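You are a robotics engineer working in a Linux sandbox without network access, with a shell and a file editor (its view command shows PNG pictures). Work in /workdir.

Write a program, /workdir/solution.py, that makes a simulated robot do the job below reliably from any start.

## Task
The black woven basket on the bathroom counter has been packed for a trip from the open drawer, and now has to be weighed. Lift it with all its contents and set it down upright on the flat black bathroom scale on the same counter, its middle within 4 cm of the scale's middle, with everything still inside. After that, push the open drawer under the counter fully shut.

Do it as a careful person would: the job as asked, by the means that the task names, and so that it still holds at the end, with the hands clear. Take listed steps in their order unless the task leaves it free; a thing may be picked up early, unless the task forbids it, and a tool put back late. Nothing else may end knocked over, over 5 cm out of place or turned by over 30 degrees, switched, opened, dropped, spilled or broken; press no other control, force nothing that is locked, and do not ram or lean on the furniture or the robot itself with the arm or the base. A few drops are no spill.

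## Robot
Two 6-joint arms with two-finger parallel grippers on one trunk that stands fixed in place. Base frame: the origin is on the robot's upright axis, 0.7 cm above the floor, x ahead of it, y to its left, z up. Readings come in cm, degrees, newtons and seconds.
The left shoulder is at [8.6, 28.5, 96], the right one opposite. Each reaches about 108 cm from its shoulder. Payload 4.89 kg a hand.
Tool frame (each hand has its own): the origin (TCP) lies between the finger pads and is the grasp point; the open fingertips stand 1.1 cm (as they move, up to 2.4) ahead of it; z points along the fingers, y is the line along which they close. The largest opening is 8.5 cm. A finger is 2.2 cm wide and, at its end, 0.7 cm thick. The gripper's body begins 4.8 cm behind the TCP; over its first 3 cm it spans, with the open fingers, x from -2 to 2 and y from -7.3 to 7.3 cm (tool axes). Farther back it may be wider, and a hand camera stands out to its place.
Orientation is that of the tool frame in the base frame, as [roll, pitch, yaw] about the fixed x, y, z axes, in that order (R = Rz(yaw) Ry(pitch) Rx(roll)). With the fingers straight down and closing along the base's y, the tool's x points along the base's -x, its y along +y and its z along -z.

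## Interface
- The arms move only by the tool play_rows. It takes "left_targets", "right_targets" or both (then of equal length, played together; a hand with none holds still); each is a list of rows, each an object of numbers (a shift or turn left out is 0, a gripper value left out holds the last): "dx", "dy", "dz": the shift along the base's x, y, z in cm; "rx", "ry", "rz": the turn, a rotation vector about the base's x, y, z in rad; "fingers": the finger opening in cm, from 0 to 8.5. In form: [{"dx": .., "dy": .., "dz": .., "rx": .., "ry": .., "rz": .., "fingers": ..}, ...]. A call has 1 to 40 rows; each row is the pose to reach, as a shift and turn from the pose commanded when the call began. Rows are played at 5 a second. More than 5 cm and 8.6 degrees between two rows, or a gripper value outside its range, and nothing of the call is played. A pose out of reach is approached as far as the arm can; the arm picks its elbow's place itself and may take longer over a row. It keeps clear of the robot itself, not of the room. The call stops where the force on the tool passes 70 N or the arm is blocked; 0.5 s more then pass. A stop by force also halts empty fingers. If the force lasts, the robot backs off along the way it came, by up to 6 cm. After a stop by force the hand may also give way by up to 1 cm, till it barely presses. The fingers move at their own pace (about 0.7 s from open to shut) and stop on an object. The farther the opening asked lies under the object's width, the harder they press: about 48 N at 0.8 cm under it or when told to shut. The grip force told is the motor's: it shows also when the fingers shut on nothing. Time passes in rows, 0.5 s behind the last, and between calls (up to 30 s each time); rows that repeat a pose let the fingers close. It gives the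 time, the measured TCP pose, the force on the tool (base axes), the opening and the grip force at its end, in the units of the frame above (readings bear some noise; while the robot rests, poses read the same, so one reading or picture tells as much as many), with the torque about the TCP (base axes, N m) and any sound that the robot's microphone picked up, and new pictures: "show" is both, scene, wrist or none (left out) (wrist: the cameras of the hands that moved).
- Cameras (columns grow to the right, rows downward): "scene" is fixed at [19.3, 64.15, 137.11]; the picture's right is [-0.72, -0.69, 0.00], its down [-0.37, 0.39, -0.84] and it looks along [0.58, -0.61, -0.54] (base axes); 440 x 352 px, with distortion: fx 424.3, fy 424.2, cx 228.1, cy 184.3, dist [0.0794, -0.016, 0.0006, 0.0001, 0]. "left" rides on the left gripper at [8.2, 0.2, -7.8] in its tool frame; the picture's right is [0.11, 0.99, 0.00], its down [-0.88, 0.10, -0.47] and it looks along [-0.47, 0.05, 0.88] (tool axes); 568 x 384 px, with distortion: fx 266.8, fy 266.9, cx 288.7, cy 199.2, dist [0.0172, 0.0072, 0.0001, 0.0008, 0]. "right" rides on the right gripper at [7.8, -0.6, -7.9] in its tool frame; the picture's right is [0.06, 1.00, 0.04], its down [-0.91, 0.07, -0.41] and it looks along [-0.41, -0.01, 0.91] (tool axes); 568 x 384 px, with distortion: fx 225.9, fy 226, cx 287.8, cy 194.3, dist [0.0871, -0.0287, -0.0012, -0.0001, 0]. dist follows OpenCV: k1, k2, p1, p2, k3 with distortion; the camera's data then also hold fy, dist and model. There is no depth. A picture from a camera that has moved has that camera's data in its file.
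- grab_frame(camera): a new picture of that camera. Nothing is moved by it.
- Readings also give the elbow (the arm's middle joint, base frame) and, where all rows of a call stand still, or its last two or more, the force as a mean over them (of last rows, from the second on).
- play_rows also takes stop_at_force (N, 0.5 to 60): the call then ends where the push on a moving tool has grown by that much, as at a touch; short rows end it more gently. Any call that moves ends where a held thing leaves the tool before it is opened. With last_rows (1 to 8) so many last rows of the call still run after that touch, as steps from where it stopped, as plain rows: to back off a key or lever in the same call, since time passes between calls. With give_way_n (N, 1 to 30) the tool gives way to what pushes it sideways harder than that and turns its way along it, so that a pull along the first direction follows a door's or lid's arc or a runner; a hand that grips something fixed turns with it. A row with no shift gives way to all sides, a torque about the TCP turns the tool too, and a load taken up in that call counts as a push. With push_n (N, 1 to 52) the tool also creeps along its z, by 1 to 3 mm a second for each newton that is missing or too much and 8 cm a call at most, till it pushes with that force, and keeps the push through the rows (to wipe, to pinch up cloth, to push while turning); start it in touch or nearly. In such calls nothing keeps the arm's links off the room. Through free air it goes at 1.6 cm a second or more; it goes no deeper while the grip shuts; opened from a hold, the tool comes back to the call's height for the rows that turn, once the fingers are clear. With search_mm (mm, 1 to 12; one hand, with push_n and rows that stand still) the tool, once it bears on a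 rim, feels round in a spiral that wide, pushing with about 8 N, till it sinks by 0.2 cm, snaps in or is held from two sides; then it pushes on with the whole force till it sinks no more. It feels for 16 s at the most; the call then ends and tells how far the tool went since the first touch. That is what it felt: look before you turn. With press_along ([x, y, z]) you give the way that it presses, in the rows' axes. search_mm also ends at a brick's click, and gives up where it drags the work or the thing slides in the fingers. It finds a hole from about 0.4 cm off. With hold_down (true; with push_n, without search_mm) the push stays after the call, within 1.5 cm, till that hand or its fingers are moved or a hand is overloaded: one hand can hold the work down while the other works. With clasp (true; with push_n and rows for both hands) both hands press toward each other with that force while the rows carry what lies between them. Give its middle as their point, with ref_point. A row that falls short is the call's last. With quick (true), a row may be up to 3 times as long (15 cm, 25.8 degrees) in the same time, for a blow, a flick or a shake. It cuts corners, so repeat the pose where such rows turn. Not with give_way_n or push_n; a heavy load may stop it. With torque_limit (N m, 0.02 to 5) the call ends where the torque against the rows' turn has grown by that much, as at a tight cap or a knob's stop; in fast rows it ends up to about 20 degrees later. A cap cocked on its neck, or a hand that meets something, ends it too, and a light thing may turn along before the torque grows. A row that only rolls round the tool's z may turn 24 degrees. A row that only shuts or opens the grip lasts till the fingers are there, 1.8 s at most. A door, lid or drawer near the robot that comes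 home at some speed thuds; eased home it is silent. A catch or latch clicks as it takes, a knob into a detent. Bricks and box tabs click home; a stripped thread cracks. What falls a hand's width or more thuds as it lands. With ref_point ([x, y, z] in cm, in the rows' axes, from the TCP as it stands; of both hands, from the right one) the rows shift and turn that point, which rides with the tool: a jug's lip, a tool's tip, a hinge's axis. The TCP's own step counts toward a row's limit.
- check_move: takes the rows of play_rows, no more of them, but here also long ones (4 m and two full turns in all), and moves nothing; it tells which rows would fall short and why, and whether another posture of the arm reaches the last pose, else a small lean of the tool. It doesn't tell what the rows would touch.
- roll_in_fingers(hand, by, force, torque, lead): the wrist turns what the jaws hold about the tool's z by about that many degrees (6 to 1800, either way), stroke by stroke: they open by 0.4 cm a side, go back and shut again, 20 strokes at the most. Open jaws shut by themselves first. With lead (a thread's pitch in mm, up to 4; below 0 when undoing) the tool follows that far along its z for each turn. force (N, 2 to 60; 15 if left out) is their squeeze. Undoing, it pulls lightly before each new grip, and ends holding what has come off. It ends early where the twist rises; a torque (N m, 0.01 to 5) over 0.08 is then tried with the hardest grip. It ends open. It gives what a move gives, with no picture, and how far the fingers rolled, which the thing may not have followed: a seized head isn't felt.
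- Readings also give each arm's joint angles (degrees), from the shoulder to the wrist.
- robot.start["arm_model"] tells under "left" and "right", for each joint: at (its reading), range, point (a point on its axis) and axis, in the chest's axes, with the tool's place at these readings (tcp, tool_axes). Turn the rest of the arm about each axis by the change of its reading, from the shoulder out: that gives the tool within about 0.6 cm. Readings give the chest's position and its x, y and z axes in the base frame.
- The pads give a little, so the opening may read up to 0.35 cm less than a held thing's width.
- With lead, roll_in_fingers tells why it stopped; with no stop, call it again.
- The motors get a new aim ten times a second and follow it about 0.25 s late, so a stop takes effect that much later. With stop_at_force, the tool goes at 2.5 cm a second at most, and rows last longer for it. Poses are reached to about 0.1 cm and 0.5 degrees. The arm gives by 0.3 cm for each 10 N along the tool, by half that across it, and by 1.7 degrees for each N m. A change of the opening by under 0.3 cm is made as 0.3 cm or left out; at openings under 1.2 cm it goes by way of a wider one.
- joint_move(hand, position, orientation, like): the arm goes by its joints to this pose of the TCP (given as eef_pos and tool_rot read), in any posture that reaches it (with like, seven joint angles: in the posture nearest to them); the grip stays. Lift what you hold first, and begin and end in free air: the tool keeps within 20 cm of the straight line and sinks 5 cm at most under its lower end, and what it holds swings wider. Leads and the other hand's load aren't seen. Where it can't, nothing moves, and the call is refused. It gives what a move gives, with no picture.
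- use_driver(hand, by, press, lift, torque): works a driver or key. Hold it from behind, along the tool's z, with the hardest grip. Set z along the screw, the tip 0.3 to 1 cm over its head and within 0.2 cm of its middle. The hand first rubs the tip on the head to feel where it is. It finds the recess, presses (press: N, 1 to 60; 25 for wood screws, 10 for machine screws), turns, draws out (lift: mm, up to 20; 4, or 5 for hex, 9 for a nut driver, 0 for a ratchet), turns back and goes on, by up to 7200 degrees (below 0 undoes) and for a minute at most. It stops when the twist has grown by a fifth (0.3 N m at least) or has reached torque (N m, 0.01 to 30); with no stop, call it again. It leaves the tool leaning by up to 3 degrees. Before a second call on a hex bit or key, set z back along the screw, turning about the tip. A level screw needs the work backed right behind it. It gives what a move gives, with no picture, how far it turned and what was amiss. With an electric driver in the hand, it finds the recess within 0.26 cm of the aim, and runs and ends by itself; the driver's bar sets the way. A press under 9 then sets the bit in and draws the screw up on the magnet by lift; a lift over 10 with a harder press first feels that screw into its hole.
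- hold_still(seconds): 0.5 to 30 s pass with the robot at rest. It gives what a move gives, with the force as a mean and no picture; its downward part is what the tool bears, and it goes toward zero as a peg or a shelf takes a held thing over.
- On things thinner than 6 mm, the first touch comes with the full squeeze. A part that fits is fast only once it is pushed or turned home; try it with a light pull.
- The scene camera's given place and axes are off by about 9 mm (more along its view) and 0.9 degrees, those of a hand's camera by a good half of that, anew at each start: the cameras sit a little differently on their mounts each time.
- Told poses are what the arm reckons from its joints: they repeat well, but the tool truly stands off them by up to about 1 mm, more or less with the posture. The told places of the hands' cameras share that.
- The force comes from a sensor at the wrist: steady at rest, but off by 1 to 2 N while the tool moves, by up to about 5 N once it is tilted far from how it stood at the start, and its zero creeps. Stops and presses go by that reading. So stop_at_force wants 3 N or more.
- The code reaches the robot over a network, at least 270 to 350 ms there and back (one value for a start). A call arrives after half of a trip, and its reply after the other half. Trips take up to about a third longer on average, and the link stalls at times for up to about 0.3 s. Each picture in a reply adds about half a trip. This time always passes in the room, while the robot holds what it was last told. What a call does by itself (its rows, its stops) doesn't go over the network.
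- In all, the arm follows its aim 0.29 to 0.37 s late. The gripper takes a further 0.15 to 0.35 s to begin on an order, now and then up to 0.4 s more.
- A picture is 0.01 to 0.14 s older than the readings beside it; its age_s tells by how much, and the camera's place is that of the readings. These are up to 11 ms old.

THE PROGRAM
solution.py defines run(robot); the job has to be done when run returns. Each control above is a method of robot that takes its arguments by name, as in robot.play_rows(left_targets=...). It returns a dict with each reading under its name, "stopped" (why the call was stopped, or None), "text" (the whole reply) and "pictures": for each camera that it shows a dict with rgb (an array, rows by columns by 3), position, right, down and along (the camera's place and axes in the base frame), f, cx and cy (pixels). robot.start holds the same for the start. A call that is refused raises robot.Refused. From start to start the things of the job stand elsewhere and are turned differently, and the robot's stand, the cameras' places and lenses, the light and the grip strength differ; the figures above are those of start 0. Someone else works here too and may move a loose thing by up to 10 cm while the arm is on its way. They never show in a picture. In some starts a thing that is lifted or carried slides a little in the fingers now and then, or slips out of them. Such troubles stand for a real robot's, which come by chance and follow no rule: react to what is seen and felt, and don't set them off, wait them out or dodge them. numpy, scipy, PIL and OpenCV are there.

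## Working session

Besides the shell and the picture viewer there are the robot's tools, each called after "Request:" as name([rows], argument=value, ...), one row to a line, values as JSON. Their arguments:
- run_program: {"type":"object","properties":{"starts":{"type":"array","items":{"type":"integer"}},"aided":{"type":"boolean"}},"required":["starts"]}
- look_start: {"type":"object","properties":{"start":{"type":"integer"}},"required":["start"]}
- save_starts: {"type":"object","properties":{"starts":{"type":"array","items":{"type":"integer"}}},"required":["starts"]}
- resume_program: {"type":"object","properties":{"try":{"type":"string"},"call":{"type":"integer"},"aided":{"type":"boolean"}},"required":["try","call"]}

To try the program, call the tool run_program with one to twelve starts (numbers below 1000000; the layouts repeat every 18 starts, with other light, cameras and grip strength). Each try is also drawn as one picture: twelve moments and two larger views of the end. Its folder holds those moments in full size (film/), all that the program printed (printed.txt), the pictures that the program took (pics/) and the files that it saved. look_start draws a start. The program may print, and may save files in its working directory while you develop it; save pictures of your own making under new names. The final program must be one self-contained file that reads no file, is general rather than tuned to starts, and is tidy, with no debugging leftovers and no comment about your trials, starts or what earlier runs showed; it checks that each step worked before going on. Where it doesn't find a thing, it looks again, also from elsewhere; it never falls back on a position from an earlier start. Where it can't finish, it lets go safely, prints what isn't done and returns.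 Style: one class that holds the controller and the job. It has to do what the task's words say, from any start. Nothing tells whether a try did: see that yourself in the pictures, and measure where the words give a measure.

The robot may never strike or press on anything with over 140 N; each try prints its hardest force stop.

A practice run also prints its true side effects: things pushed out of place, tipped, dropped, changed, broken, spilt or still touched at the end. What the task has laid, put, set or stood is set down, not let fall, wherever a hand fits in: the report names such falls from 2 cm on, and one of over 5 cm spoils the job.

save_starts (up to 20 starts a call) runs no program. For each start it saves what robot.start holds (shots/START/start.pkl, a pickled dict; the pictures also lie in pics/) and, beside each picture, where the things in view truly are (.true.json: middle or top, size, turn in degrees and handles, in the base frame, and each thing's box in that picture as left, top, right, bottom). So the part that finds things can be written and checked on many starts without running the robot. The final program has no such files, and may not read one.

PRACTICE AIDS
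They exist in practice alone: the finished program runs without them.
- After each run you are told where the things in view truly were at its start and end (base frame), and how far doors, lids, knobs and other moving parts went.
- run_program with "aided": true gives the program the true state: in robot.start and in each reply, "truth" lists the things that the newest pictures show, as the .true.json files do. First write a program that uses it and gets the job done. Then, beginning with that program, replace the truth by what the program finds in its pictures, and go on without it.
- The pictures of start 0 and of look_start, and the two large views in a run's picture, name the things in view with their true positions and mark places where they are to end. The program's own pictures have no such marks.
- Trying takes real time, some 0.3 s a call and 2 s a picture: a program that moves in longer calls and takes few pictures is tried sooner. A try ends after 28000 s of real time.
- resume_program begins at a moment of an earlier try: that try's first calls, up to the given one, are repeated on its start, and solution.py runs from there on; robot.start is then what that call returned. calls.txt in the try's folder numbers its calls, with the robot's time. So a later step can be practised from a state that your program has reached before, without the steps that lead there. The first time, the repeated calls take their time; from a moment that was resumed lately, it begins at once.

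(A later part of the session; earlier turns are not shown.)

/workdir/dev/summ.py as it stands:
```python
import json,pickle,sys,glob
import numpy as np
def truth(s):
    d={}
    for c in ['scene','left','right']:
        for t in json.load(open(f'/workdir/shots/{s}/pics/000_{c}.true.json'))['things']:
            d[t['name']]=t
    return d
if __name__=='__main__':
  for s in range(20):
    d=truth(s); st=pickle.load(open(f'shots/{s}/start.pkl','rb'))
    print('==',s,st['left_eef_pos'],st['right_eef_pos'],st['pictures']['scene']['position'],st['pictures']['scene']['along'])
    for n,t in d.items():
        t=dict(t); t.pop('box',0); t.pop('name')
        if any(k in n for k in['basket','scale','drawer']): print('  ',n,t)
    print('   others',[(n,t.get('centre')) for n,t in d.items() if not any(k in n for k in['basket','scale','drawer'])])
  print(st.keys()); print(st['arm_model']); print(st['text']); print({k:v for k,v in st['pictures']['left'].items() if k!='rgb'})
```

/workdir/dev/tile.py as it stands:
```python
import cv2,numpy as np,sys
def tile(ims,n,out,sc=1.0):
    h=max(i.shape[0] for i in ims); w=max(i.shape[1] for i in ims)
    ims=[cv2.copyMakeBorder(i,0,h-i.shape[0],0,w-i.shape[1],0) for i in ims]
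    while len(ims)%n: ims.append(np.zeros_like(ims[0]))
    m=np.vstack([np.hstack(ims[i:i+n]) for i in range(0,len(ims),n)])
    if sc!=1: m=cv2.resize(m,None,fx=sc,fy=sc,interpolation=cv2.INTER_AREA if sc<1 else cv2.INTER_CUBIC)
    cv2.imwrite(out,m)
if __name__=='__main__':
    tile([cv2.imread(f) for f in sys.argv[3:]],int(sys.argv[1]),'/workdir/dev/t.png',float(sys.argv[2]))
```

```bash
cd /workdir/dev && cat main.py && cat wrap.py && ls ../runs
```

```text
"""Sets the packed basket on the bathroom scale, then eases the open drawer shut.

Lengths are in cm, angles in degrees and forces in N. The pose of a thing is the array
(x, y, z of its underside, roll, pitch, yaw, size), where size scales its nominal shape.
Things are found by fitting the outlines of these shapes to the hand cameras' pictures.
"""
from itertools import product
from types import SimpleNamespace as Record

import cv2
import numpy as np
from scipy.spatial.transform import Rotation

Z, YAW, SIZE = 2, 5, 6
UP = np.array([0.0, 0.0, 1.0])


# Geometry

def turn(roll=0.0, pitch=0.0, yaw=0.0):
    return Rotation.from_euler("xyz", [roll, pitch, yaw], degrees=True).as_matrix()


def unit(vectors):
    return vectors / (np.linalg.norm(vectors, axis=-1, keepdims=True) + 1e-9)


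def attitude(pose):
    return turn(*pose[3:6])


def placed(pose, points):
    """Points of a nominal shape, in the base frame."""
    return pose[:3] + pose[SIZE] * np.asarray(points) @ attitude(pose).T


def apart(a, b):
    """The distance between two poses or points, seen from above."""
    return np.linalg.norm(a[:2] - b[:2])


def rounded_box(width, length, height, corner, edge, dark, bulge=0.0, taper=0.0, holes=0.0, light=False):
    """A shape, as the middle lines of its top and bottom edges.

    edge is the radius of those edges and holes the size of the gaps in its wall. dark lists how
    far inside the outline a dark thing is surely dark; a light one has the dark behind it.
    """
    half = np.array([width, length]) / 2 - edge
    arcs = []
    for quarter, sign in enumerate([(1, 1), (-1, 1), (-1, -1), (1, -1)]):
        angle = np.linspace(quarter, quarter + 1, 12) * np.pi / 2
        arcs.append(sign * (half - corner) + corner * np.c_[np.cos(angle), np.sin(angle)])
    path = np.vstack(arcs + [arcs[0][:1]])
    along = np.r_[0, np.cumsum(np.linalg.norm(np.diff(path, axis=0), axis=1))]
    steps = np.linspace(0, along[-1], 120, endpoint=False)
    ring = np.stack([np.interp(steps, along, column) for column in path.T], axis=1)
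    ring -= bulge * ring / half * (ring / half)[:, ::-1] ** 2
    if light:
        ring = ring[::-1]
        shade = [ring * [0, 0.65] + [half[0] + depth, 0] for depth in dark]
    else:
        shade = [ring * (1 - depth / half) for depth in dark]

    def at(points, z):
        return np.c_[points, np.full(len(points), z)]

    return Record(width=width, height=height, edge=edge, holes=holes,
                  top=at(ring, height - edge), foot=at(ring * (1 - taper / half), min(height, 0.7)),
                  dark=at(np.vstack(shade), height - edge),
                  tangent=at(unit(np.roll(ring, -1, axis=0) - np.roll(ring, 1, axis=0)), 0))


BASKET = rounded_box(22.0, 31.7, 13.1, corner=3.4, edge=0.65, dark=(0.3, 1), bulge=0.6, taper=3.0, holes=0.9)
SCALE = rounded_box(29.2, 29.2, 2.3, corner=1.9, edge=0.3, dark=(1, 2, 3, 4), taper=0.2)
DRAWER_TOP = rounded_box(1.8, 38.6, 0.0, corner=0.1, edge=0.0, dark=(1, 2, 3), light=True)

COUNTER_HEIGHT = 79.6                     # at size 1; only seeds the search
DRAWER_UNDER_COUNTER = 3.5                # from the counter's top down to the drawer front's
HANDLE = np.array([-3.7, 0.0, -12.0])     # from the middle of the drawer front's top
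SHUT_BEHIND_EDGE = 4.2                    # from the counter's edge in to the shut front's middle
SCALE_AIM = np.array([0.8, 0.0, 2.3])     # on the scale's top, leaving its display free
GRIP_DEPTH = 3.9                          # of the TCP under a rim that lies against the palm
CLEARANCE = 1.8                           # of the carried basket over the scale
AREA_X, AREA_Y = np.arange(35.0, 130.0), np.arange(-75.0, 75.0)

FINGERS_DOWN = np.diag([-1.0, 1.0, -1.0])
LEFT_ACROSS = turn(yaw=90) @ FINGERS_DOWN
RIGHT_ACROSS = turn(yaw=-90) @ FINGERS_DOWN
LEFT_SURVEY = turn(-25, -10) @ LEFT_ACROSS
RIGHT_SURVEY = turn(25, -10) @ RIGHT_ACROSS
RIGHT_WATCH = turn(55, -15) @ RIGHT_ACROSS
WALL_LEAN = turn(pitch=-13)
WALL_GRIP = WALL_LEAN @ turn(roll=-18) @ LEFT_ACROSS
HANDLE_GRIP = turn(pitch=-65) @ LEFT_ACROSS


# Vision

def make_view(picture):
    grey = cv2.GaussianBlur(picture["rgb"].astype(np.float32).mean(axis=2), (0, 0), 0.8)
    usable = np.zeros_like(grey)
    usable[4:-4, 4:-4] = 1
    return Record(position=np.array(picture["position"], float),
                  axes=np.array([picture["right"], picture["down"], picture["along"]], float),
                  focal=np.array([picture["f"], picture.get("fy", picture["f"])]),
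                  centre=np.array([picture["cx"], picture["cy"]]),
                  dist=picture.get("dist", [0.0] * 5), usable=usable,
                  light=np.log(grey / (np.percentile(grey, 90) + 1) + 0.15).astype(np.float32))


def project(view, points):
    local = (points - view.position) @ view.axes.T
    depth = np.maximum(local[..., 2], 1e-3)
    x, y = local[..., 0] / depth, local[..., 1] / depth
    r2 = np.minimum(x * x + y * y, 2.5)
    k1, k2, p1, p2, k3 = view.dist
    gain = 1 + r2 * (k1 + r2 * (k2 + r2 * k3)) + 2 * np.clip(p1 * y + p2 * x, -0.1, 0.1)
    pixels = np.stack([x * gain + p2 * r2, y * gain + p1 * r2], axis=-1) * view.focal + view.centre
    return np.clip(pixels, -20000, 20000)


def sample(image, pixels):
    grid = pixels.astype(np.float32).reshape(-1, pixels.shape[-2], 2)
    return cv2.remap(image, grid, None, cv2.INTER_LINEAR).reshape(pixels.shape[:-1])


def brightness(light):
    """From 0 for a black thing to 1 for the counter."""
    return np.clip((light + 0.6) / 0.4, 0, 1)


def hide(view, points, margin=12):
    """The view without the pixels that the convex body round these points covers."""
    points = points[(points - view.position) @ view.axes[2] > 0.5]
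    usable = view.usable.copy()
    if len(points) > 2:
        hull = cv2.convexHull(project(view, points).astype(np.int32))
        cv2.fillConvexPoly(usable, hull, 0)
        cv2.polylines(usable, [hull], True, 0, 2 * margin)
    return Record(**{**vars(view), "usable": usable})


def hide_basket(views, basket):
    return [hide(view, placed(basket, np.vstack([BASKET.top, BASKET.foot]))) for view in views]


def finger_parts(opening):
    """Corner points, in the tool frame, of the convex parts of the two fingers."""
    gap, tip = opening / 2, 2.4 - 1.3 * (opening / 8.5) ** 2
    pad = [(gap, tip), (gap + 0.8, tip), (gap, tip - 4), (gap + 1.5, tip - 4)]
    links = [(gap, tip - 3.6), (gap + 2.4, tip - 3.6), (gap + 3.4, tip - 6), (6, -7.5), (0.5, -7.5)]
    return [np.array([(x, side * y, z) for x in (-half, half) for y, z in part])
            for side in (-1, 1) for part, half in ((pad, 1.1), (links, 2.0))]


def without_holes(view, shape, height):
    """The view without light specks as small as the gaps in the shape's wall."""
    distance = max(view.position[Z] - height - shape.height / 2, 15.0)
    radius = int(round(view.focal[0] * shape.holes / distance / 2))
    disc = cv2.getStructuringElement(cv2.MORPH_ELLIPSE, (2 * radius + 1, 2 * radius + 1))
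    return Record(**{**vars(view), "light": cv2.morphologyEx(view.light, cv2.MORPH_OPEN, disc)})


def outline(view, shape, pose):
    """The shape's silhouette in a view: pixels, and normals that point from dark to light."""
    top, foot = placed(pose, shape.top), placed(pose, shape.foot)
    tangent = shape.tangent @ attitude(pose).T
    wall_seen = np.sum(np.cross(tangent, top - foot) * (view.position - top), axis=1) > 0
    points = np.where(wall_seen[:, None], foot, top)
    points += shape.edge * pose[SIZE] * unit(np.cross(tangent, view.position - points))
    pixels = project(view, points)
    along = unit(project(view, points + 0.1 * tangent) - pixels)
    return pixels, along[:, ::-1] * [-1, 1]


def find_edges(view, pixels, normals, window):
    """Offset and contrast of the dark-to-light step near each pixel, and whether it is in sight."""
    reach = int(np.ceil(2 * window))
    offsets = np.arange(-reach - 3, reach + 3.5, 0.5)
    profile = sample(view.light, pixels[:, None] + offsets[:, None] * normals[:, None])
    step = (profile[:, 8:-4] + profile[:, 10:-2] + profile[:, 12:]
            - profile[:, 4:-8] - profile[:, 2:-10] - profile[:, :-12]) / 3
    offsets = offsets[6:-6]
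    peak = (step >= np.roll(step, 1, axis=1)) & (step >= np.roll(step, -1, axis=1))
    peak[:, [0, -1]] = False
    step = np.where(peak, np.clip(step, 0, 0.6), 0)
    best = np.argmax(step * np.exp(-0.5 * (offsets / window) ** 2), axis=1)
    contrast = step[np.arange(len(best)), best]
    offset = np.where(contrast > 0, offsets[best], 0)
    usable = np.minimum(sample(view.usable, pixels), sample(view.usable, pixels + offset[:, None] * normals))
    return offset, contrast, usable > 0.99


def fit(views, shape, guess, spread):
    """Moves a pose till the outline lies on the views' edges. spread is the guess's uncertainty."""
    pose, spread = guess.copy(), np.array(spread, float)
    for window in (9, 7, 5, 4, 3, 2.5, 2, 2):
        rows, wanted = [np.eye(len(pose))], [(guess - pose) / spread]
        for view in views:
            pixels, normals = outline(view, shape, pose)
            offset, contrast, seen = find_edges(view, pixels, normals, window)
            weight = 0.3 * seen * np.sqrt(np.clip(contrast / 0.3 - 0.2, 0, 1)) / (1 + (offset / window) ** 2)
            slopes = [np.sum((outline(view, shape, pose + nudge)[0] - pixels) * normals, axis=1) / 1e-3
                      for nudge in 1e-3 * np.diag(spread)]
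            rows.append(np.transpose(slopes) * weight[:, None])
            wanted.append(offset * weight)
        pose += spread * np.linalg.lstsq(np.vstack(rows), np.concatenate(wanted), rcond=None)[0]
    return pose


def judge(views, shape, pose, darkness):
    """How much of the outline is in sight, the share of that which lies on edges, and a score."""
    in_sight = hits = score = 0.0
    for view in views:
        offset, contrast, seen = find_edges(view, *outline(view, shape, pose), 3)
        hit = seen * np.exp(-0.5 * (offset / 4) ** 2)
        shade = project(view, placed(pose, shape.dark))
        in_sight += np.mean(seen)
        hits += np.mean(hit * (contrast > 0.15))
        score += np.mean(hit * contrast / 0.6 - 0.25 * seen)
        score -= darkness * np.mean(brightness(sample(view.light, shade)) * sample(view.usable, shade))
    return Record(pose=pose, in_sight=in_sight / len(views), share=hits / max(in_sight, 1e-6), score=score)


def plan_maps(views, height):
    """The views laid on a level plane: brightness steps along x and y, coverage and brightness."""
    x, y = np.meshgrid(AREA_X, AREA_Y)
    plane = np.stack([x, y, np.full_like(x, height)], axis=-1)
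    maps = np.zeros((4,) + x.shape, np.float32)
    for view in views:
        pixels = project(view, plane)
        light = cv2.GaussianBlur(sample(cv2.blur(view.light, (5, 5)), pixels), (0, 0), 0.6)
        seen = cv2.erode(sample(view.usable, pixels), np.ones((3, 3))) > 0.99
        dy, dx = np.gradient(light)
        strength = np.hypot(dx, dy) + 0.2
        maps += np.array([dx / strength, dy / strength, np.ones_like(dx), brightness(light)]) * seen
    return maps


def search(views, shape, levels, darkness):
    """The best rough poses of a shape anywhere in reach, for pairs of height and size."""
    found = []
    for height, size in levels:
        maps = plan_maps(views, height + size * shape.top[0, Z])
        for yaw in range(-44, 45, 4):
            rotation = turn(yaw=yaw)
            normals = np.cross(shape.tangent, UP) @ rotation.T
            terms = [(shape.top, normals[:, 0]), (shape.top, normals[:, 1]), (shape.top, -0.15),
                     (shape.dark, -0.6 * darkness * len(shape.top) / len(shape.dark))]
            score = 0
            for image, (points, weight) in zip(maps, terms):
                cells = np.rint(size * points @ rotation.T).astype(int) + 27
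                kernel = np.zeros((55, 55), np.float32)
                np.add.at(kernel, (cells[:, 1], cells[:, 0]), weight)
                score = score + cv2.filter2D(image, -1, kernel, borderType=cv2.BORDER_CONSTANT)
            row, column = np.unravel_index(np.argmax(score), score.shape)
            found.append((score[row, column], np.array([AREA_X[column], AREA_Y[row], height, 0, 0, yaw, size])))
    return [pose for _, pose in sorted(found, key=lambda item: -item[0])[:5]]


def locate(views, shape, levels, guesses=(), share=0.7, in_sight=0.45, darkness=1.0, tilt=0.1, resize=0.003):
    """The pose of a shape in the views, or None if they don't bear one out."""
    views = [without_holes(view, shape, np.mean(levels, axis=0)[0]) for view in views]
    spread = [10, 10, 1 + COUNTER_HEIGHT * resize, tilt, tilt, 10, resize]
    found = [judge(views, shape, fit(views, shape, guess, spread), darkness)
             for guess in [*guesses, *search(views, shape, levels, darkness)]]
    best = max(found, key=lambda item: item.score)
    return best.pose if best.share >= share and best.in_sight >= in_sight and best.score > 0 else None


def drawer_opening(views, drawer):
    """How far the drawer stands open, from the distance between its front and the counter's edge."""
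    offsets = np.arange(2.0, 30.0, 0.2)
    x, y = np.meshgrid(offsets, np.linspace(-30, 30, 61))
    plane = placed(drawer, np.stack([x, y, np.full_like(x, 1.0)], axis=-1))
    score = 0
    for view in views:
        pixels = project(view, plane)
        light, usable = sample(view.light, pixels), sample(view.usable, pixels)
        score = score + np.sum(np.clip(light[:, 4:] - light[:, :-4], 0, 0.4) * usable[:, 4:] * usable[:, :-4], axis=0)
    return (offsets[2 + np.argmax(score)] + SHUT_BEHIND_EDGE) * drawer[SIZE]


class Job:
    """The left hand does the work; the right one holds its camera on it."""

    def __init__(self, robot):
        self.robot = robot
        self.state = dict(robot.start)
        self.counter = None
        self.basket = None
        self.scale = None
        self.in_hand = None       # the held basket's place in the tool frame
        self.empty_force = None   # the force read with nothing in the hand
        self.let_go = None        # the way out of the present hold

    # Controller

    def position(self, hand="left"):
        return np.array(self.state[hand + "_eef_pos"], float)

    def rotation(self, hand="left"):
        return turn(*self.state[hand + "_tool_rot"])

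    def force(self):
        return np.array(self.state["left_contact_force"], float)

    def opening(self):
        return self.state["left_opening"]

    def move_hands(self, goals, step=4.5, rest=1, **options):
        """Takes each hand straight to its (position, rotation, opening); None leaves one as it is.

        Tells whether the move was stopped on the way.
        """
        ways, count = {}, 1
        for hand, (position, rotation, _) in goals.items():
            shift = np.zeros(3) if position is None else position - self.position(hand)
            change = np.eye(3) if rotation is None else rotation @ self.rotation(hand).T
            twist = Rotation.from_matrix(change).as_rotvec()
            ways[hand] = np.r_[shift, twist]
            count = max(count, np.linalg.norm(shift) / step, np.degrees(np.linalg.norm(twist)) / 8)
        count = min(int(np.ceil(count)), 40 - rest)
        for hand, (_, _, opening) in goals.items():
            fingers = {} if opening is None else {"fingers": opening}
            options[hand + "_targets"] = [
                dict(zip(("dx", "dy", "dz", "rx", "ry", "rz"), (ways[hand] * min(row / count, 1)).tolist()), **fingers)
                for row in range(1, count + rest + 1)]
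        self.state.update(self.robot.play_rows(**options))
        return bool(self.state["stopped"])

    def move(self, position=None, rotation=None, opening=None, **options):
        return self.move_hands({"left": (position, rotation, opening)}, **options)

    def travel(self, **goals):
        """A move through free air."""
        if self.move_hands(goals):
            raise RuntimeError("a move through free air was " + self.state["stopped"])

    def look(self, hand):
        """A new view from a hand's camera, with both grippers masked out."""
        view = make_view(self.robot.grab_frame(camera=hand)["pictures"][hand])
        for other in ("left", "right"):
            parts = finger_parts(self.state[other + "_opening"])
            if other != hand:
                parts += [np.array(list(product((-4, 10), (-4, 4), (-12, -6)))),
                          np.array(list(product((-5, 5), (-5, 5), (-30, -12))))]
            for part in parts:
                view = hide(view, self.position(other) + part @ self.rotation(other).T)
        return view

    # Finding the basket and the scale

    def survey(self):
        """Finds the counter's height, the basket and the scale, from two places with each camera."""
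        self.travel(**{hand: (np.r_[min(self.position(hand)[0], 60), self.position(hand)[1], 123], None, 8.5)
                       for hand in ("left", "right")})
        levels = [(COUNTER_HEIGHT * size, size) for size in np.arange(0.88, 1.16, 0.015)]
        for offset in np.array([(0, 0, 0), (-6, 12, 5), (-6, -12, 5), (4, 0, 2)]):
            left, right = [], []
            for side in (0, 18):
                self.travel(left=(offset + (78, 18 + side, 122), LEFT_SURVEY, None),
                            right=(offset + (76, -35 + side, 124), RIGHT_SURVEY, None))
                left.append(self.look("left"))
                right.append(self.look("right"))
            self.basket = locate(right, BASKET, levels, resize=0.03)
            if self.basket is None:
                continue
            self.counter = self.basket[Z]
            self.scale = locate(hide_basket(left, self.basket), SCALE, [self.basket[[Z, SIZE]]], darkness=0.3)
            if self.scale is not None:
                return
        raise RuntimeError("the basket was not found" if self.basket is None else "the scale was not found")

    def watch_post(self):
        """Where the right camera sees the basket and what it stands on, clear of the left hand."""
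        return placed(self.basket, BASKET.height * UP) + (-8, -31, 22), RIGHT_WATCH, None

    def basket_levels(self):
        size = self.basket[SIZE]
        return [(self.counter + part * SCALE.height * size, size) for part in (0, 0.5, 1)]

    def inspect_basket(self, tilt):
        """Measures the basket from above with the working hand's camera."""
        rim = placed(self.basket, BASKET.height * UP)
        for offset in ((-9, 6, 21), (-5, 10, 28), (-14, 0, 28), (-10, 20, 28)):
            self.travel(left=(rim + offset, turn(-28, -15) @ LEFT_ACROSS, 8.5), right=self.watch_post())
            basket = locate([self.look("left")], BASKET, self.basket_levels(), share=0.6, tilt=tilt)
            if basket is None:
                continue
            centred = apart(basket, rim) < 4
            self.basket, rim = basket, placed(basket, BASKET.height * UP)
            if centred:
                return
        raise RuntimeError("the basket was lost from sight")

    def basket_has_moved(self):
        seen = locate([self.look("right")], BASKET, [self.basket[[Z, SIZE]]], [self.basket], share=0.55)
        return seen is not None and apart(seen, self.basket) > 3

    # Weighing

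    def grip_basket(self):
        """Pinches the middle of the near wall, deep, with the rim against the palm."""
        rotation = attitude(self.basket)
        rim = placed(self.basket, (0.5 - BASKET.width / 2, -0.5, BASKET.height))
        wall = rotation @ WALL_LEAN @ UP
        self.travel(left=(rim + 7 * wall, rotation @ WALL_GRIP, 5))
        if np.linalg.norm(self.position() - rim - 7 * wall) > 1.5:
            raise RuntimeError("the basket is out of reach")
        if self.basket_has_moved():
            return False
        self.empty_force = self.force()
        self.let_go = self.release_basket
        if self.move(rim - 0.5 * wall, step=0.5, stop_at_force=4):
            return False
        self.move(opening=2.6)
        touched = self.move(rim - (GRIP_DEPTH + 2.6) * wall, step=0.3, stop_at_force=5)
        depth = (rim - self.position()) @ wall
        if not touched or depth < GRIP_DEPTH - 1.8 or self.basket_has_moved():
            return False
        self.move(self.position() + 0.1 * wall, opening=0, rest=4)
        self.in_hand = self.rotation().T @ (self.basket[:3] - rim + GRIP_DEPTH * wall)
        return self.grips_wall()

    def grips_wall(self):
        return 0.4 < self.opening() < 1.05

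    def follow_hand(self):
        rotation = Rotation.from_matrix(self.rotation() @ WALL_GRIP.T)
        self.basket = np.r_[self.position() + self.rotation() @ self.in_hand,
                            rotation.as_euler("xyz", degrees=True), self.basket[SIZE]]

    def carry_to(self, place, yaw, **options):
        """Brings the held basket level to a place, and tells whether it hangs there in a good grip."""
        rotation = turn(yaw=yaw) @ WALL_GRIP
        stopped = self.move(place - rotation @ self.in_hand, rotation, step=0.5, rest=2, **options)
        self.follow_hand()
        load = self.empty_force[Z] - self.force()[Z]
        return not stopped and self.grips_wall() and load > 2.5

    def carry_to_scale(self):
        """Lifts the basket and carries it low till it is seen to hang over the scale's middle."""
        self.follow_hand()
        height = self.counter + SCALE.height * self.scale[SIZE] + CLEARANCE
        first_yaw = self.basket[YAW]
        self.let_go = self.set_down_basket
        if not self.carry_to(np.r_[self.basket[:2], height], first_yaw):
            return False
        for _ in range(3):
            yaw = np.clip(self.scale[YAW], first_yaw - 25, first_yaw + 25)
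            if not self.carry_to(np.r_[placed(self.scale, SCALE_AIM)[:2], height], yaw, stop_at_force=6):
                return False
            self.move_hands({"right": self.watch_post()})
            views = hide_basket([self.look("left"), self.look("right")], self.basket)
            seen = locate(views, SCALE, [self.scale[[Z, SIZE]]], [self.scale], share=0.5, in_sight=0.15)
            if seen is None or apart(seen, self.scale) < 2:
                return True
            self.scale = seen
        return False

    def set_down_basket(self):
        if self.opening() > 0.3:
            self.move(self.position() - 7 * UP, step=0.25, stop_at_force=4)
            self.move(self.position() - 0.25 * UP)
            self.follow_hand()
        self.release_basket()

    def release_basket(self):
        self.let_go = None
        if self.opening() < 2.3:
            self.move(opening=2.6)
        self.move(self.position() + 11 * attitude(self.basket) @ WALL_LEAN @ UP, step=1, stop_at_force=6)

    def weigh_basket(self):
        self.survey()
        self.inspect_basket(tilt=0.1)
        lifted = False
        for _ in range(8):
            if self.grip_basket():
                if not lifted:
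                    self.follow_hand()
                    self.counter = self.basket[Z]
                lifted = True
                self.carry_to_scale()
            if self.let_go:
                self.let_go()
            self.inspect_basket(tilt=3 if lifted else 0.1)
            if apart(self.basket, placed(self.scale, SCALE_AIM)) < 2.2:
                return
        raise RuntimeError("the basket could not be brought to the scale's middle")

    # The drawer

    def view_drawer(self, place):
        views = []
        for offset, pitch in (((2, 0, 32), 15), ((-15, 0, 27), -3)):
            self.travel(left=(place + offset, turn(pitch=pitch) @ FINGERS_DOWN, 8.5),
                        right=(np.array([55, -45, 124]), RIGHT_SURVEY, None))
            views.append(self.look("left"))
        return views

    def find_drawer(self):
        """The pose of the open drawer's front, and how far it stands open."""
        size = self.basket[SIZE]
        level = self.counter - DRAWER_UNDER_COUNTER * size
        for offset in ((-25, -5), (-30, -25), (-30, 15), (-38, -5)):
            place = np.r_[self.scale[:2] + offset, level]
            for _ in range(3):
                views = self.view_drawer(place)
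                drawer = locate(views, DRAWER_TOP, [(level, size)])
                if drawer is None:
                    break
                if apart(drawer, place) < 6:
                    return drawer, drawer_opening(views, drawer)
                place = drawer[:3]
        raise RuntimeError("the open drawer was not found")

    def grip_handle(self, drawer):
        inward = attitude(drawer)[:, 0]
        handle = placed(drawer, HANDLE) + 0.4 * inward
        self.travel(left=(handle - 7 * inward + 18 * UP, attitude(drawer) @ HANDLE_GRIP, 5.5))
        self.travel(left=(handle - 5 * inward, None, None))
        self.empty_force = self.force()
        self.let_go = self.release_handle
        self.move(handle, step=0.4, stop_at_force=8)
        for opening in (3.2, 2.2, 1.4, 0):
            self.move(opening=opening, rest=3, give_way_n=3)
        return 0.5 < self.opening() < 1.6

    def release_handle(self):
        self.let_go = None
        inward = unit(self.rotation()[:, 2] * (1, 1, 0))
        self.move(opening=4, rest=2)
        self.move(self.position() - 10 * inward, step=1.5)
        self.move(self.position() - 4 * inward + 20 * UP)

    def push_drawer(self, drawer, way):
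        """Pushes by the handle, holding the drawer back as its catch draws it in, till it is home."""
        inward = turn(yaw=drawer[YAW])[:, 0]
        home = placed(drawer, HANDLE) @ inward + way
        limits = [15, 35, 55]
        for _ in range(20):
            before = self.position()
            left = home - before @ inward
            length, step = (left - 3.5, 0.4) if left > 4.5 else (3.5, 0.1)
            stopped = self.move(before + length * inward, step=step, rest=2, stop_at_force=limits[0])
            drawn_in = (self.force() - self.empty_force) @ inward > 4
            if stopped and not drawn_in and (self.position() - before) @ inward < 0.15:
                if left < 1.5:
                    return True
                limits.pop(0)
            if not limits or left < -6:
                break
        return False

    def shut_drawer(self):
        for attempt in range(3):
            drawer, way = self.find_drawer()
            home = (self.grip_handle(drawer) or attempt == 2) and self.push_drawer(drawer, way)
            self.release_handle()
            if home:
                return
        raise RuntimeError("the drawer would not go home")

    def run(self):
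        steps = [("the basket is not on the scale", self.weigh_basket), ("the drawer is not shut", self.shut_drawer)]
        try:
            while steps:
                steps[0][1]()
                steps.pop(0)
            print("The basket stands on the scale and the drawer is shut.")
        except (RuntimeError, self.robot.Refused) as trouble:
            print(f"Not done: {' and '.join(text for text, _ in steps)} ({trouble}).")
            if self.let_go:
                self.let_go()


def run(robot):
    Job(robot).run()


# ---- development wrapper
import pickle as _pk
_log=None
def _w(*a): print(*a,file=_log,flush=True)
class _Proxy:
    def __init__(s,r): s.r=r; s.start=r.start; s.Refused=r.Refused; s.rec=[('start',{},r.start)]; s.truth={}; s.up(r.start)
    def up(s,r):
        t=r.get('truth') or []
        if isinstance(t,dict): t=t.get('things',[])
        for x in t: s.truth[x['name']]=x
    def __getattr__(s,n):
        def f(**k):
            import sys
            r=getattr(s.r,n)(**k); s.rec.append((n,k,r)); s.up(r)
            if n=='play_rows':
                fr=sys._getframe(1)
                while fr.f_code.co_name in('move','move_hands','travel'): fr=fr.f_back
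                b=s.truth.get('black woven basket'); d=s.truth.get('top far right counter drawer')
                _w(len(s.rec)-1,fr.f_code.co_name,r['time'],r['left_eef_pos'],r['left_contact_force'],r['left_moment'],r['left_opening'],r['left_finger_force'],*([b['centre'],b['yaw'],b['tilt']]+[(turn(yaw=b['yaw']+180).T@(np.array(s.truth[n]['centre'])-b['centre'])).round(1)[:2].tolist() for n in ['vapor rub box','hairbrush'] if n in s.truth] if b else []),d['now'] if d else '',(r['stopped'] or '').replace('the force on the tool changed by as much as was asked','TOUCH').split(';')[0][:170],*[x[:150] for x in r['text'].split('\n') if 'heard' in x or 'reach' in x])
            return r
        return f
_judge,_locate=judge,locate; _J=[]
def judge(*a):
    r=_judge(*a); _J.append(r); return r
def locate(views,shape,*a,**k):
    _J.clear(); r=_locate(views,shape,*a,**k); b=max(_J,key=lambda j:j.score)
    _w('  LOC',{id(BASKET):'basket',id(SCALE):'scale',id(DRAWER_TOP):'drawer'}[id(shape)],len(views),np.round(b.pose,2).tolist(),'sight %.2f share %.2f score %.2f'%(b.in_sight,b.share,b.score),'NONE' if r is None else '')
    return r
_open=drawer_opening
def drawer_opening(v,d):
    r=_open(v,d); _w('  OPEN %.2f (/k %.2f) handle'%(r,r/d[SIZE]),placed(d,HANDLE).round(2).tolist()); return r
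def run(robot):
    global _log
    _log=open('log.txt','w'); p=_Proxy(robot)
    try: Job(p).run()
    finally: _pk.dump(p.rec,open('rec.pkl','wb'))
002_start0
003_start0
003_start1
003_start7
004_start1
005_start1
005_start2
005_start7
005_start9
006_start0
007_start2
008_start1
008_start10
008_start11
008_start12
008_start13
008_start15
008_start3
008_start4
008_start5
008_start6
008_start8
008_start9
009_start5
010_start5
011_start14
011_start17
011_start5
011_start8
012_start108
012_start109
012_start110
012_start111
012_start112
012_start114
012_start115
012_start117
012_start118
012_start119
012_start120
012_start121
013_start114
```

```bash
cd /workdir && cat runs/012_start112/log.txt | cut -c1-260 | tail -45; echo; cat runs/012_start119/log.txt | cut -c1-260 | sed -n 25,50p; cat dev/kin.py; cat dev/rec.py
```

```text
  LOC drawer 2 [57.02, 26.99, 81.54, 0.0, 0.0, 5.32, 1.06] sight 0.95 share 1.00 score 1.02 
  OPEN 10.42 (/k 9.80) handle [53.1, 26.62, 68.79]
32 grip_handle 78.2 [44.13, 25.04, 93.38] [-1.2, -1.3, 0.5] [0.11, -0.07, 0.22] 5.5 0.0   left hand out of reach, approached as far as the arm can: row 10 (row 10: the arm would meet the robot's body; short by 0.5 cm and 2.0 degrees)
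33 grip_handle 79.3 [44.15, 25.05, 93.36] [-1.2, -1.2, 0.6] [0.1, -0.06, 0.2] 5.5 0.0   left hand out of reach, approached as far as the arm can: row 1 (row 1: the arm would meet the robot's body; short by 4.2 cm and 0.0 degrees)
34 grip_handle 91.0 [53.47, 26.63, 68.83] [-4.8, -1.0, 2.8] [0.11, -0.11, 0.22] 5.5 0.2  
35 grip_handle 93.1 [53.55, 26.66, 68.81] [-1.3, -1.0, 1.4] [0.09, 0.01, 0.19] 3.2 0.1  
36 grip_handle 95.7 [53.65, 26.59, 68.91] [-0.5, -0.8, 2.5] [0.12, 0.03, 0.25] 2.22 0.8  stopped in row 4 (left hand): the held thing left the tool
37 grip_handle 98.0 [53.66, 26.58, 68.94] [-0.7, -1.5, 1.3] [-0.42, 0.05, 0.91] 1.87 33.3  
38 grip_handle 100.1 [53.66, 26.62, 68.93] [-3.3, -1.5, 0.4] [-1.38, -0.38, 0.87] 1.68 69.1  
39 release_handle 102.2 [53.6, 26.61, 68.96] [-3.2, -2.4, -0.1] [0.11, -0.05, 0.16] 3.98 0.1  
40 release_handle 103.9 [48.91, 27.41, 69.13] [0.2, -1.7, 6.6] [0.0, -0.17, 0.23] 4.06 3.1   left hand out of reach, approached as far as the arm can: row 4 (row 4: the arm would meet the robot's body; short by 0.9 cm and 0.0 degrees)
41 release_handle 105.0 [48.89, 27.41, 69.13] [0.4, -0.8, 5.8] [-0.01, -0.1, 0.22] 4.06 2.5   left hand out of reach, approached as far as the arm can: row 1 (row 1: the arm would meet the robot's body; short by 4.1 cm and 0.0 degrees)
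42 view_drawer 108.7 [55.89, 22.92, 112.99] [-0.1, 1.2, 0.8] [-0.17, -0.05, 0.07] 8.46 0.1  
44 view_drawer 111.1 [38.94, 22.98, 108.18] [-0.8, -0.8, 0.7] [0.11, -0.1, 0.02] 8.46 0.1  
  LOC drawer 2 [55.33, 26.79, 81.55, 0.0, 0.0, 5.31, 1.06] sight 0.98 share 0.99 score 1.00 
  OPEN 12.33 (/k 11.60) handle [51.41, 26.43, 68.79]
46 grip_handle 114.7 [42.74, 24.82, 94.44] [-1.3, -1.2, 1.0] [0.12, -0.05, 0.22] 5.5 0.1   left hand out of reach, approached as far as the arm can: row 10 (row 10: the arm would meet the robot's body; short by 1.6 cm and 8.0 degrees)
47 grip_handle 115.8 [42.75, 24.82, 94.44] [-1.2, -1.3, 1.1] [0.13, -0.02, 0.21] 5.5 0.2   left hand out of reach, approached as far as the arm can: row 1 (row 1: the arm would meet the robot's body; short by 4.3 cm and 0.0 degrees)
48 grip_handle 116.9 [42.74, 24.82, 94.44] [-1.1, -0.7, 0.8] [0.07, -0.04, 0.16] 5.5 0.0   left hand out of reach, approached as far as the arm can: row 1 (row 1: the arm would meet the robot's body; short by 0.7 cm and 0.0 degrees)
49 grip_handle 119.0 [42.74, 24.82, 94.44] [-0.9, -1.1, 0.8] [0.11, -0.03, 0.19] 3.2 0.0  
50 grip_handle 121.0 [42.74, 24.82, 94.44] [-1.1, -1.0, 0.9] [0.09, -0.05, 0.18] 2.18 0.0  
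51 grip_handle 122.9 [42.74, 24.82, 94.44] [-1.1, -1.2, 0.6] [0.12, -0.06, 0.2] 1.4 0.0  
52 grip_handle 125.0 [42.74, 24.82, 94.44] [-1.0, -0.7, 0.9] [0.07, -0.03, 0.16] 0.0 56.2  
53 release_handle 127.1 [42.74, 24.82, 94.44] [-1.2, -1.2, 0.5] [0.12, -0.09, 0.21] 4.02 0.1  
54 release_handle 128.2 [42.74, 24.82, 94.44] [-0.9, -1.0, 0.8] [0.1, -0.03, 0.19] 4.02 0.1   left hand out of reach, approached as far as the arm can: row 1 (row 1: the arm would meet the robot's body; short by 1.4 cm and 0.0 degrees)
55 release_handle 130.3 [38.83, 25.77, 114.43] [-1.2, -1.2, -0.4] [0.09, -0.16, 0.21] 4.02 0.1  
56 view_drawer 133.6 [55.94, 22.89, 113.12] [-0.3, 1.4, -0.3] [-0.23, -0.04, 0.07] 8.5 0.0  
58 view_drawer 136.0 [38.96, 23.04, 108.23] [-0.6, 0.3, 0.1] [-0.05, -0.07, 0.01] 8.5 0.2  
  LOC drawer 2 [55.31, 26.79, 81.55, 0.0, 0.0, 5.34, 1.06] sight 0.99 share 0.99 score 1.01 
  OPEN 12.12 (/k 11.40) handle [51.4, 26.42, 68.8]
60 grip_handle 139.6 [42.77, 24.77, 94.49] [-0.9, -1.1, 0.6] [0.11, -0.04, 0.19] 5.54 0.0   left hand out of reach, approached as far as the arm can: row 10 (row 10: the arm would meet the robot's body; short by 1.6 cm and 8.0 degrees)
61 grip_handle 140.7 [42.77, 24.76, 94.32] [-1.4, -1.2, 1.0] [0.11, -0.04, 0.2] 5.54 0.0   left hand out of reach, approached as far as the arm can: row 1 (row 1: the arm would meet the robot's body; short by 4.2 cm and 0.0 degrees)
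62 grip_handle 141.8 [42.78, 24.76, 94.32] [-1.1, -1.1, 1.1] [0.1, 0.0, 0.19] 5.54 0.0   left hand out of reach, approached as far as the arm can: row 1 (row 1: the arm would meet the robot's body; short by 0.7 cm and 0.0 degrees)
63 grip_handle 144.2 [42.78, 24.76, 94.32] [-1.6, -1.2, 1.0] [0.12, -0.06, 0.21] 3.24 0.0  
64 grip_handle 146.2 [42.78, 24.76, 94.32] [-1.2, -1.3, 1.1] [0.13, -0.01, 0.21] 2.22 0.1  
65 grip_handle 148.4 [42.78, 24.76, 94.32] [-1.4, -1.0, 1.0] [0.09, -0.04, 0.2] 1.44 0.1  
66 grip_handle 150.5 [42.78, 24.76, 94.32] [-1.5, -1.1, 1.3] [0.11, -0.02, 0.21] 0.0 51.6  
67 push_drawer 159.4 [60.09, 26.4, 94.3] [-1.5, -1.4, 0.9] [0.12, -0.06, 0.21] 0.0 52.0  
68 push_drawer 167.7 [63.55, 26.67, 94.29] [-1.3, -0.7, 1.1] [0.07, -0.02, 0.14] 0.0 51.6  
69 push_drawer 176.0 [66.98, 27.08, 94.32] [-1.7, -0.7, 0.3] [0.06, -0.14, 0.16] 0.0 51.8  
70 push_drawer 184.3 [70.44, 27.42, 94.36] [-2.4, -1.5, 0.5] [0.06, -0.07, 0.16] 0.0 52.0  
71 push_drawer 192.6 [73.96, 27.72, 94.35] [-1.4, -0.1, 1.0] [0.02, 0.0, 0.09] 0.0 51.8  
72 release_handle 194.7 [73.96, 27.72, 94.35] [-1.6, -0.1, 0.8] [0.01, -0.1, 0.11] 4.02 0.2  
73 release_handle 197.2 [64.18, 29.87, 94.34] [-1.2, -1.4, 0.8] [0.14, -0.04, 0.22] 4.02 0.0  
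74 release_handle 199.3 [60.23, 30.81, 114.37] [-0.5, -0.4, 0.2] [0.03, -0.03, 0.1] 4.02 0.1  

28 view_drawer 76.9 [54.93, 8.99, 103.57] [0.5, -0.1, -0.5] [0.03, 0.1, -0.03] 8.47 0.0  
30 view_drawer 79.4 [37.87, 9.06, 98.65] [1.1, -0.6, 0.3] [0.08, 0.18, -0.01] 8.47 0.0  
  LOC drawer 2 [57.44, 7.36, 71.34, -0.0, -0.0, -2.37, 0.94] sight 0.94 share 1.00 score 1.00 
  OPEN 9.25 (/k 9.80) handle [53.95, 7.5, 60.01]
32 grip_handle 83.8 [46.54, 7.88, 79.81] [-0.5, -0.1, -3.7] [-0.06, -0.4, 0.12] 5.47 0.1   left hand out of reach, approached as far as the arm can: row 13 (row 13: the arm would meet the robot's body; short by 2.0 cm and 9.0 degrees)
33 grip_handle 84.9 [46.54, 7.87, 79.8] [-0.6, -0.1, -3.2] [-0.04, -0.34, 0.12] 5.47 0.2   left hand out of reach, approached as far as the arm can: row 1 (row 1: the arm would meet the robot's body; short by 4.0 cm and 0.0 degrees)
34 grip_handle 86.1 [46.55, 7.89, 79.7] [-0.3, -0.5, -3.0] [-0.01, -0.3, 0.17] 5.47 0.1   left hand out of reach, approached as far as the arm can: row 1 (row 1: the arm would meet the robot's body; short by 0.5 cm and 0.0 degrees)
35 grip_handle 88.4 [46.55, 7.89, 79.7] [-0.2, -0.5, -3.0] [-0.01, -0.29, 0.15] 3.16 0.0  
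36 grip_handle 90.6 [46.55, 7.89, 79.7] [-0.2, -0.6, -2.9] [0.0, -0.27, 0.17] 2.18 0.0  
37 grip_handle 92.8 [46.55, 7.89, 79.7] [-0.5, -1.1, -2.8] [0.03, -0.29, 0.24] 1.36 0.3  
38 grip_handle 94.9 [46.55, 7.89, 79.7] [-0.1, -0.6, -2.9] [0.0, -0.27, 0.16] 0.0 74.1  
39 release_handle 97.1 [46.55, 7.89, 79.7] [-0.1, -0.1, -2.8] [-0.04, -0.26, 0.11] 4.01 0.1  
40 release_handle 98.2 [46.55, 7.89, 79.7] [-0.1, -0.8, -3.3] [0.0, -0.33, 0.19] 4.01 0.0   left hand out of reach, approached as far as the arm can: row 1 (row 1: the arm would meet the robot's body; short by 1.4 cm and 0.0 degrees)
41 release_handle 100.4 [42.6, 8.43, 99.76] [0.0, -0.7, -3.1] [0.01, -0.28, 0.15] 4.01 0.0  
42 view_drawer 104.2 [54.85, 8.96, 103.58] [0.9, -0.5, -0.4] [0.06, 0.12, -0.01] 8.53 0.0  
44 view_drawer 106.7 [37.9, 9.07, 98.61] [1.5, 0.0, 0.4] [0.01, 0.21, -0.02] 8.53 0.0  
  LOC drawer 2 [57.42, 7.37, 71.42, -0.0, -0.0, -2.38, 0.94] sight 0.95 share 1.00 score 1.00 
  OPEN 9.25 (/k 9.80) handle [53.93, 7.51, 60.1]
46 grip_handle 110.9 [46.48, 7.91, 80.0] [-0.4, -1.3, -2.6] [0.07, -0.25, 0.26] 5.51 0.1   left hand out of reach, approached as far as the arm can: row 12 (row 12: the arm would meet the robot's body; short by 0.3 cm and 1.0 degrees)
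47 grip_handle 112.1 [46.49, 7.88, 79.88] [-1.2, -0.2, -3.0] [-0.02, -0.36, 0.11] 5.51 0.1   left hand out of reach, approached as far as the arm can: row 1 (row 1: the arm would meet the robot's body; short by 3.9 cm and 0.0 degrees)
48 grip_handle 113.2 [46.49, 7.88, 79.89] [-1.0, -0.2, -3.2] [-0.03, -0.36, 0.12] 5.51 0.0   left hand out of reach, approached as far as the arm can: row 1 (row 1: the arm would meet the robot's body; short by 0.5 cm and 0.0 degrees)
49 grip_handle 115.8 [46.48, 7.9, 79.81] [-0.6, 0.4, -1.9] [-0.05, -0.19, 0.06] 3.23 0.1  
50 grip_handle 117.9 [46.48, 7.9, 79.81] [-0.8, -0.3, -2.5] [-0.01, -0.28, 0.14] 2.24 0.0  
51 grip_handle 120.3 [46.48, 7.9, 79.81] [-0.6, 0.2, -1.9] [-0.03, -0.2, 0.09] 1.43 0.5  
52 grip_handle 122.5 [46.48, 7.9, 79.81] [-0.9, -0.1, -2.2] [-0.01, -0.25, 0.12] 0.0 66.4  
53 release_handle 124.8 [46.48, 7.9, 79.81] [-0.5, 0.0, -2.0] [-0.02, -0.2, 0.11] 4.01 0.0  
import sys; sys.path.insert(0,'/workdir/dev')
from base import *
from summ import truth
from scipy.optimize import least_squares
st=pickle.load(open('/workdir/shots/0/start.pkl','rb')); M=st['arm_model']
def fk(h,q):
    m=M[h]; R=np.eye(3); t=np.zeros(3); pts=[]
    for i in range(7):
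        p=np.array(m['point'][i]); a=np.array(m['axis'][i]); pts.append(R@p+t+[0,0,96])
        r=Rot.from_rotvec(a*np.radians(q[i]-m['at'][i])).as_matrix()
        t=t+R@(p-r@p); R=R@r
    return R@np.array(m['tcp'])+t+[0,0,96],R@np.array(m['tool_axes']).T,np.array(pts)
def ik(h,p,R,q0=None):
    q0=np.array(M[h]['at'] if q0 is None else q0,float); idx=[0,1,3,4,5,6]; rg=np.array(M[h]['range'])[idx]
    def f(x):
        q=np.zeros(7); q[idx]=x; a,b,_=fk(h,q)
        return np.r_[a-p,30*Rot.from_matrix(b@R.T).as_rotvec()]
    r=least_squares(f,q0[idx],bounds=(rg[:,0],rg[:,1])); q=np.zeros(7); q[idx]=r.x
    return q,np.linalg.norm(r.fun)
if __name__=='__main__':
  np.set_printoptions(precision=0,suppress=True,linewidth=200)
  for s in [0,1,5,7,9,11,13,17]:
    d=truth(s); t=d['black woven basket']; c=np.array(t['centre']); W,L,H=t['size']; yaw=(t['yaw']+90)%180-90; top=t['foot_top_z'][1]
    sc=np.array(d['bathroom scale pan']['top']); sy=d['bathroom scale pan']['yaw']+90
    for lean in (0,15,30):
        R=Ry(-13)@Rx(-lean)@Rz(90)@DOWN
        g=np.array([c[0],c[1],top])+Rz(yaw)@np.array([-W/2+1.2,0,-2.5])
        g2=np.array([sc[0],sc[1],top+2.4])+Rz(sy)@np.array([-W/2+1.2,0,-2.5])
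        a=ik('left',g,Rz(yaw)@R); b=ik('left',g+[0,0,12],Rz(yaw)@R); e=ik('left',g2,Rz(sy)@R)
        v=ik('left',[c[0]-2,c[1]+6,top+22],Ry(-5)@Rx(-30)@Rz(90)@DOWN)
        print(s,lean,a[0],'%.1f'%a[1],b[0][3].round(),'%.1f'%b[1],e[0],'%.1f'%e[1],v[0],'%.1f'%v[1])
    hd=np.array(d['top far right counter drawer']['handles'][0])
    for pit in (45,70):
        print('   drawer',pit,ik('left',hd-[8,0,0],Ry(-pit)@DOWN)[0],ik('left',hd+[8,0,0],Ry(-pit)@DOWN)[0])
import pickle,sys,cv2,numpy as np
sys.path.insert(0,'/workdir/dev')
from tile import tile
def rec(d): return pickle.load(open(f'/workdir/runs/{d}/rec.pkl','rb'))
if __name__=='__main__':
    ims=[]
    for a in sys.argv[3:]:
        d,ix=a.split(':'); R=rec(d)
        for i in ix.split(','):
            n,k,r=R[int(i)]; im=r['pictures'][k['camera']]['rgb'][:,:,::-1].copy(); cv2.putText(im,f'{d[9:]}:{i}',(5,25),0,0.9,(0,0,255),2); ims.append(im)
    tile(ims,int(sys.argv[1]),'/workdir/dev/t.png',float(sys.argv[2]))
```

```bash
cd /workdir && grep -H OPEN runs/01[12]*/log.txt | cut -c1-200; ls runs/012_start112 runs/012_start112/film; ls; ls shots | head -50
```

```text
runs/011_start14/log.txt:  OPEN 9.20 (/k 9.60) handle [60.72, 10.5, 62.5]
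runs/011_start17/log.txt:  OPEN 10.42 (/k 9.80) handle [56.29, 10.25, 68.44]
runs/011_start5/log.txt:  OPEN 10.48 (/k 9.80) handle [62.91, 14.04, 68.73]
runs/011_start8/log.txt:  OPEN 9.34 (/k 9.80) handle [60.17, 13.91, 60.64]
runs/012_start108/log.txt:  OPEN 9.83 (/k 9.80) handle [56.64, 18.91, 63.2]
runs/012_start109/log.txt:  OPEN 9.37 (/k 9.80) handle [61.7, 5.84, 63.11]
runs/012_start110/log.txt:  OPEN 10.15 (/k 9.60) handle [56.52, 18.8, 68.14]
runs/012_start111/log.txt:  OPEN 9.59 (/k 9.80) handle [54.67, 16.0, 61.34]
runs/012_start112/log.txt:  OPEN 10.42 (/k 9.80) handle [53.1, 26.62, 68.79]
runs/012_start112/log.txt:  OPEN 12.33 (/k 11.60) handle [51.41, 26.43, 68.79]
runs/012_start112/log.txt:  OPEN 12.12 (/k 11.40) handle [51.4, 26.42, 68.8]
runs/012_start114/log.txt:  OPEN 9.26 (/k 9.80) handle [57.78, 14.47, 60.48]
runs/012_start115/log.txt:  OPEN 10.33 (/k 9.80) handle [62.17, 24.43, 66.57]
runs/012_start117/log.txt:  OPEN 10.53 (/k 9.80) handle [59.63, 9.22, 68.23]
runs/012_start118/log.txt:  OPEN 9.71 (/k 9.80) handle [53.88, 12.16, 63.84]
runs/012_start119/log.txt:  OPEN 9.25 (/k 9.80) handle [53.95, 7.5, 60.01]
runs/012_start119/log.txt:  OPEN 9.25 (/k 9.80) handle [53.93, 7.51, 60.1]
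runs/012_start119/log.txt:  OPEN 9.25 (/k 9.80) handle [53.93, 7.49, 60.12]
runs/012_start120/log.txt:  OPEN 9.71 (/k 9.80) handle [60.72, 19.39, 64.34]
runs/012_start121/log.txt:  OPEN 10.83 (/k 9.80) handle [56.42, 19.07, 71.49]
runs/012_start112:
calls.txt
film
film.png
log.txt
pics
printed.txt
rec.pkl
solution.py

runs/012_start112/film:
00_0s.png
01_15s.png
02_28s.png
03_50s.png
04_66s.png
05_78s.png
06_104s.png
07_117s.png
08_134s.png
09_148s.png
10_176s.png
11_199s.png
dev
pics
runs
shots
solution.py
start0
0
1
10
11
12
13
14
15
16
17
18
19
2
3
4
5
6
7
8
9
```

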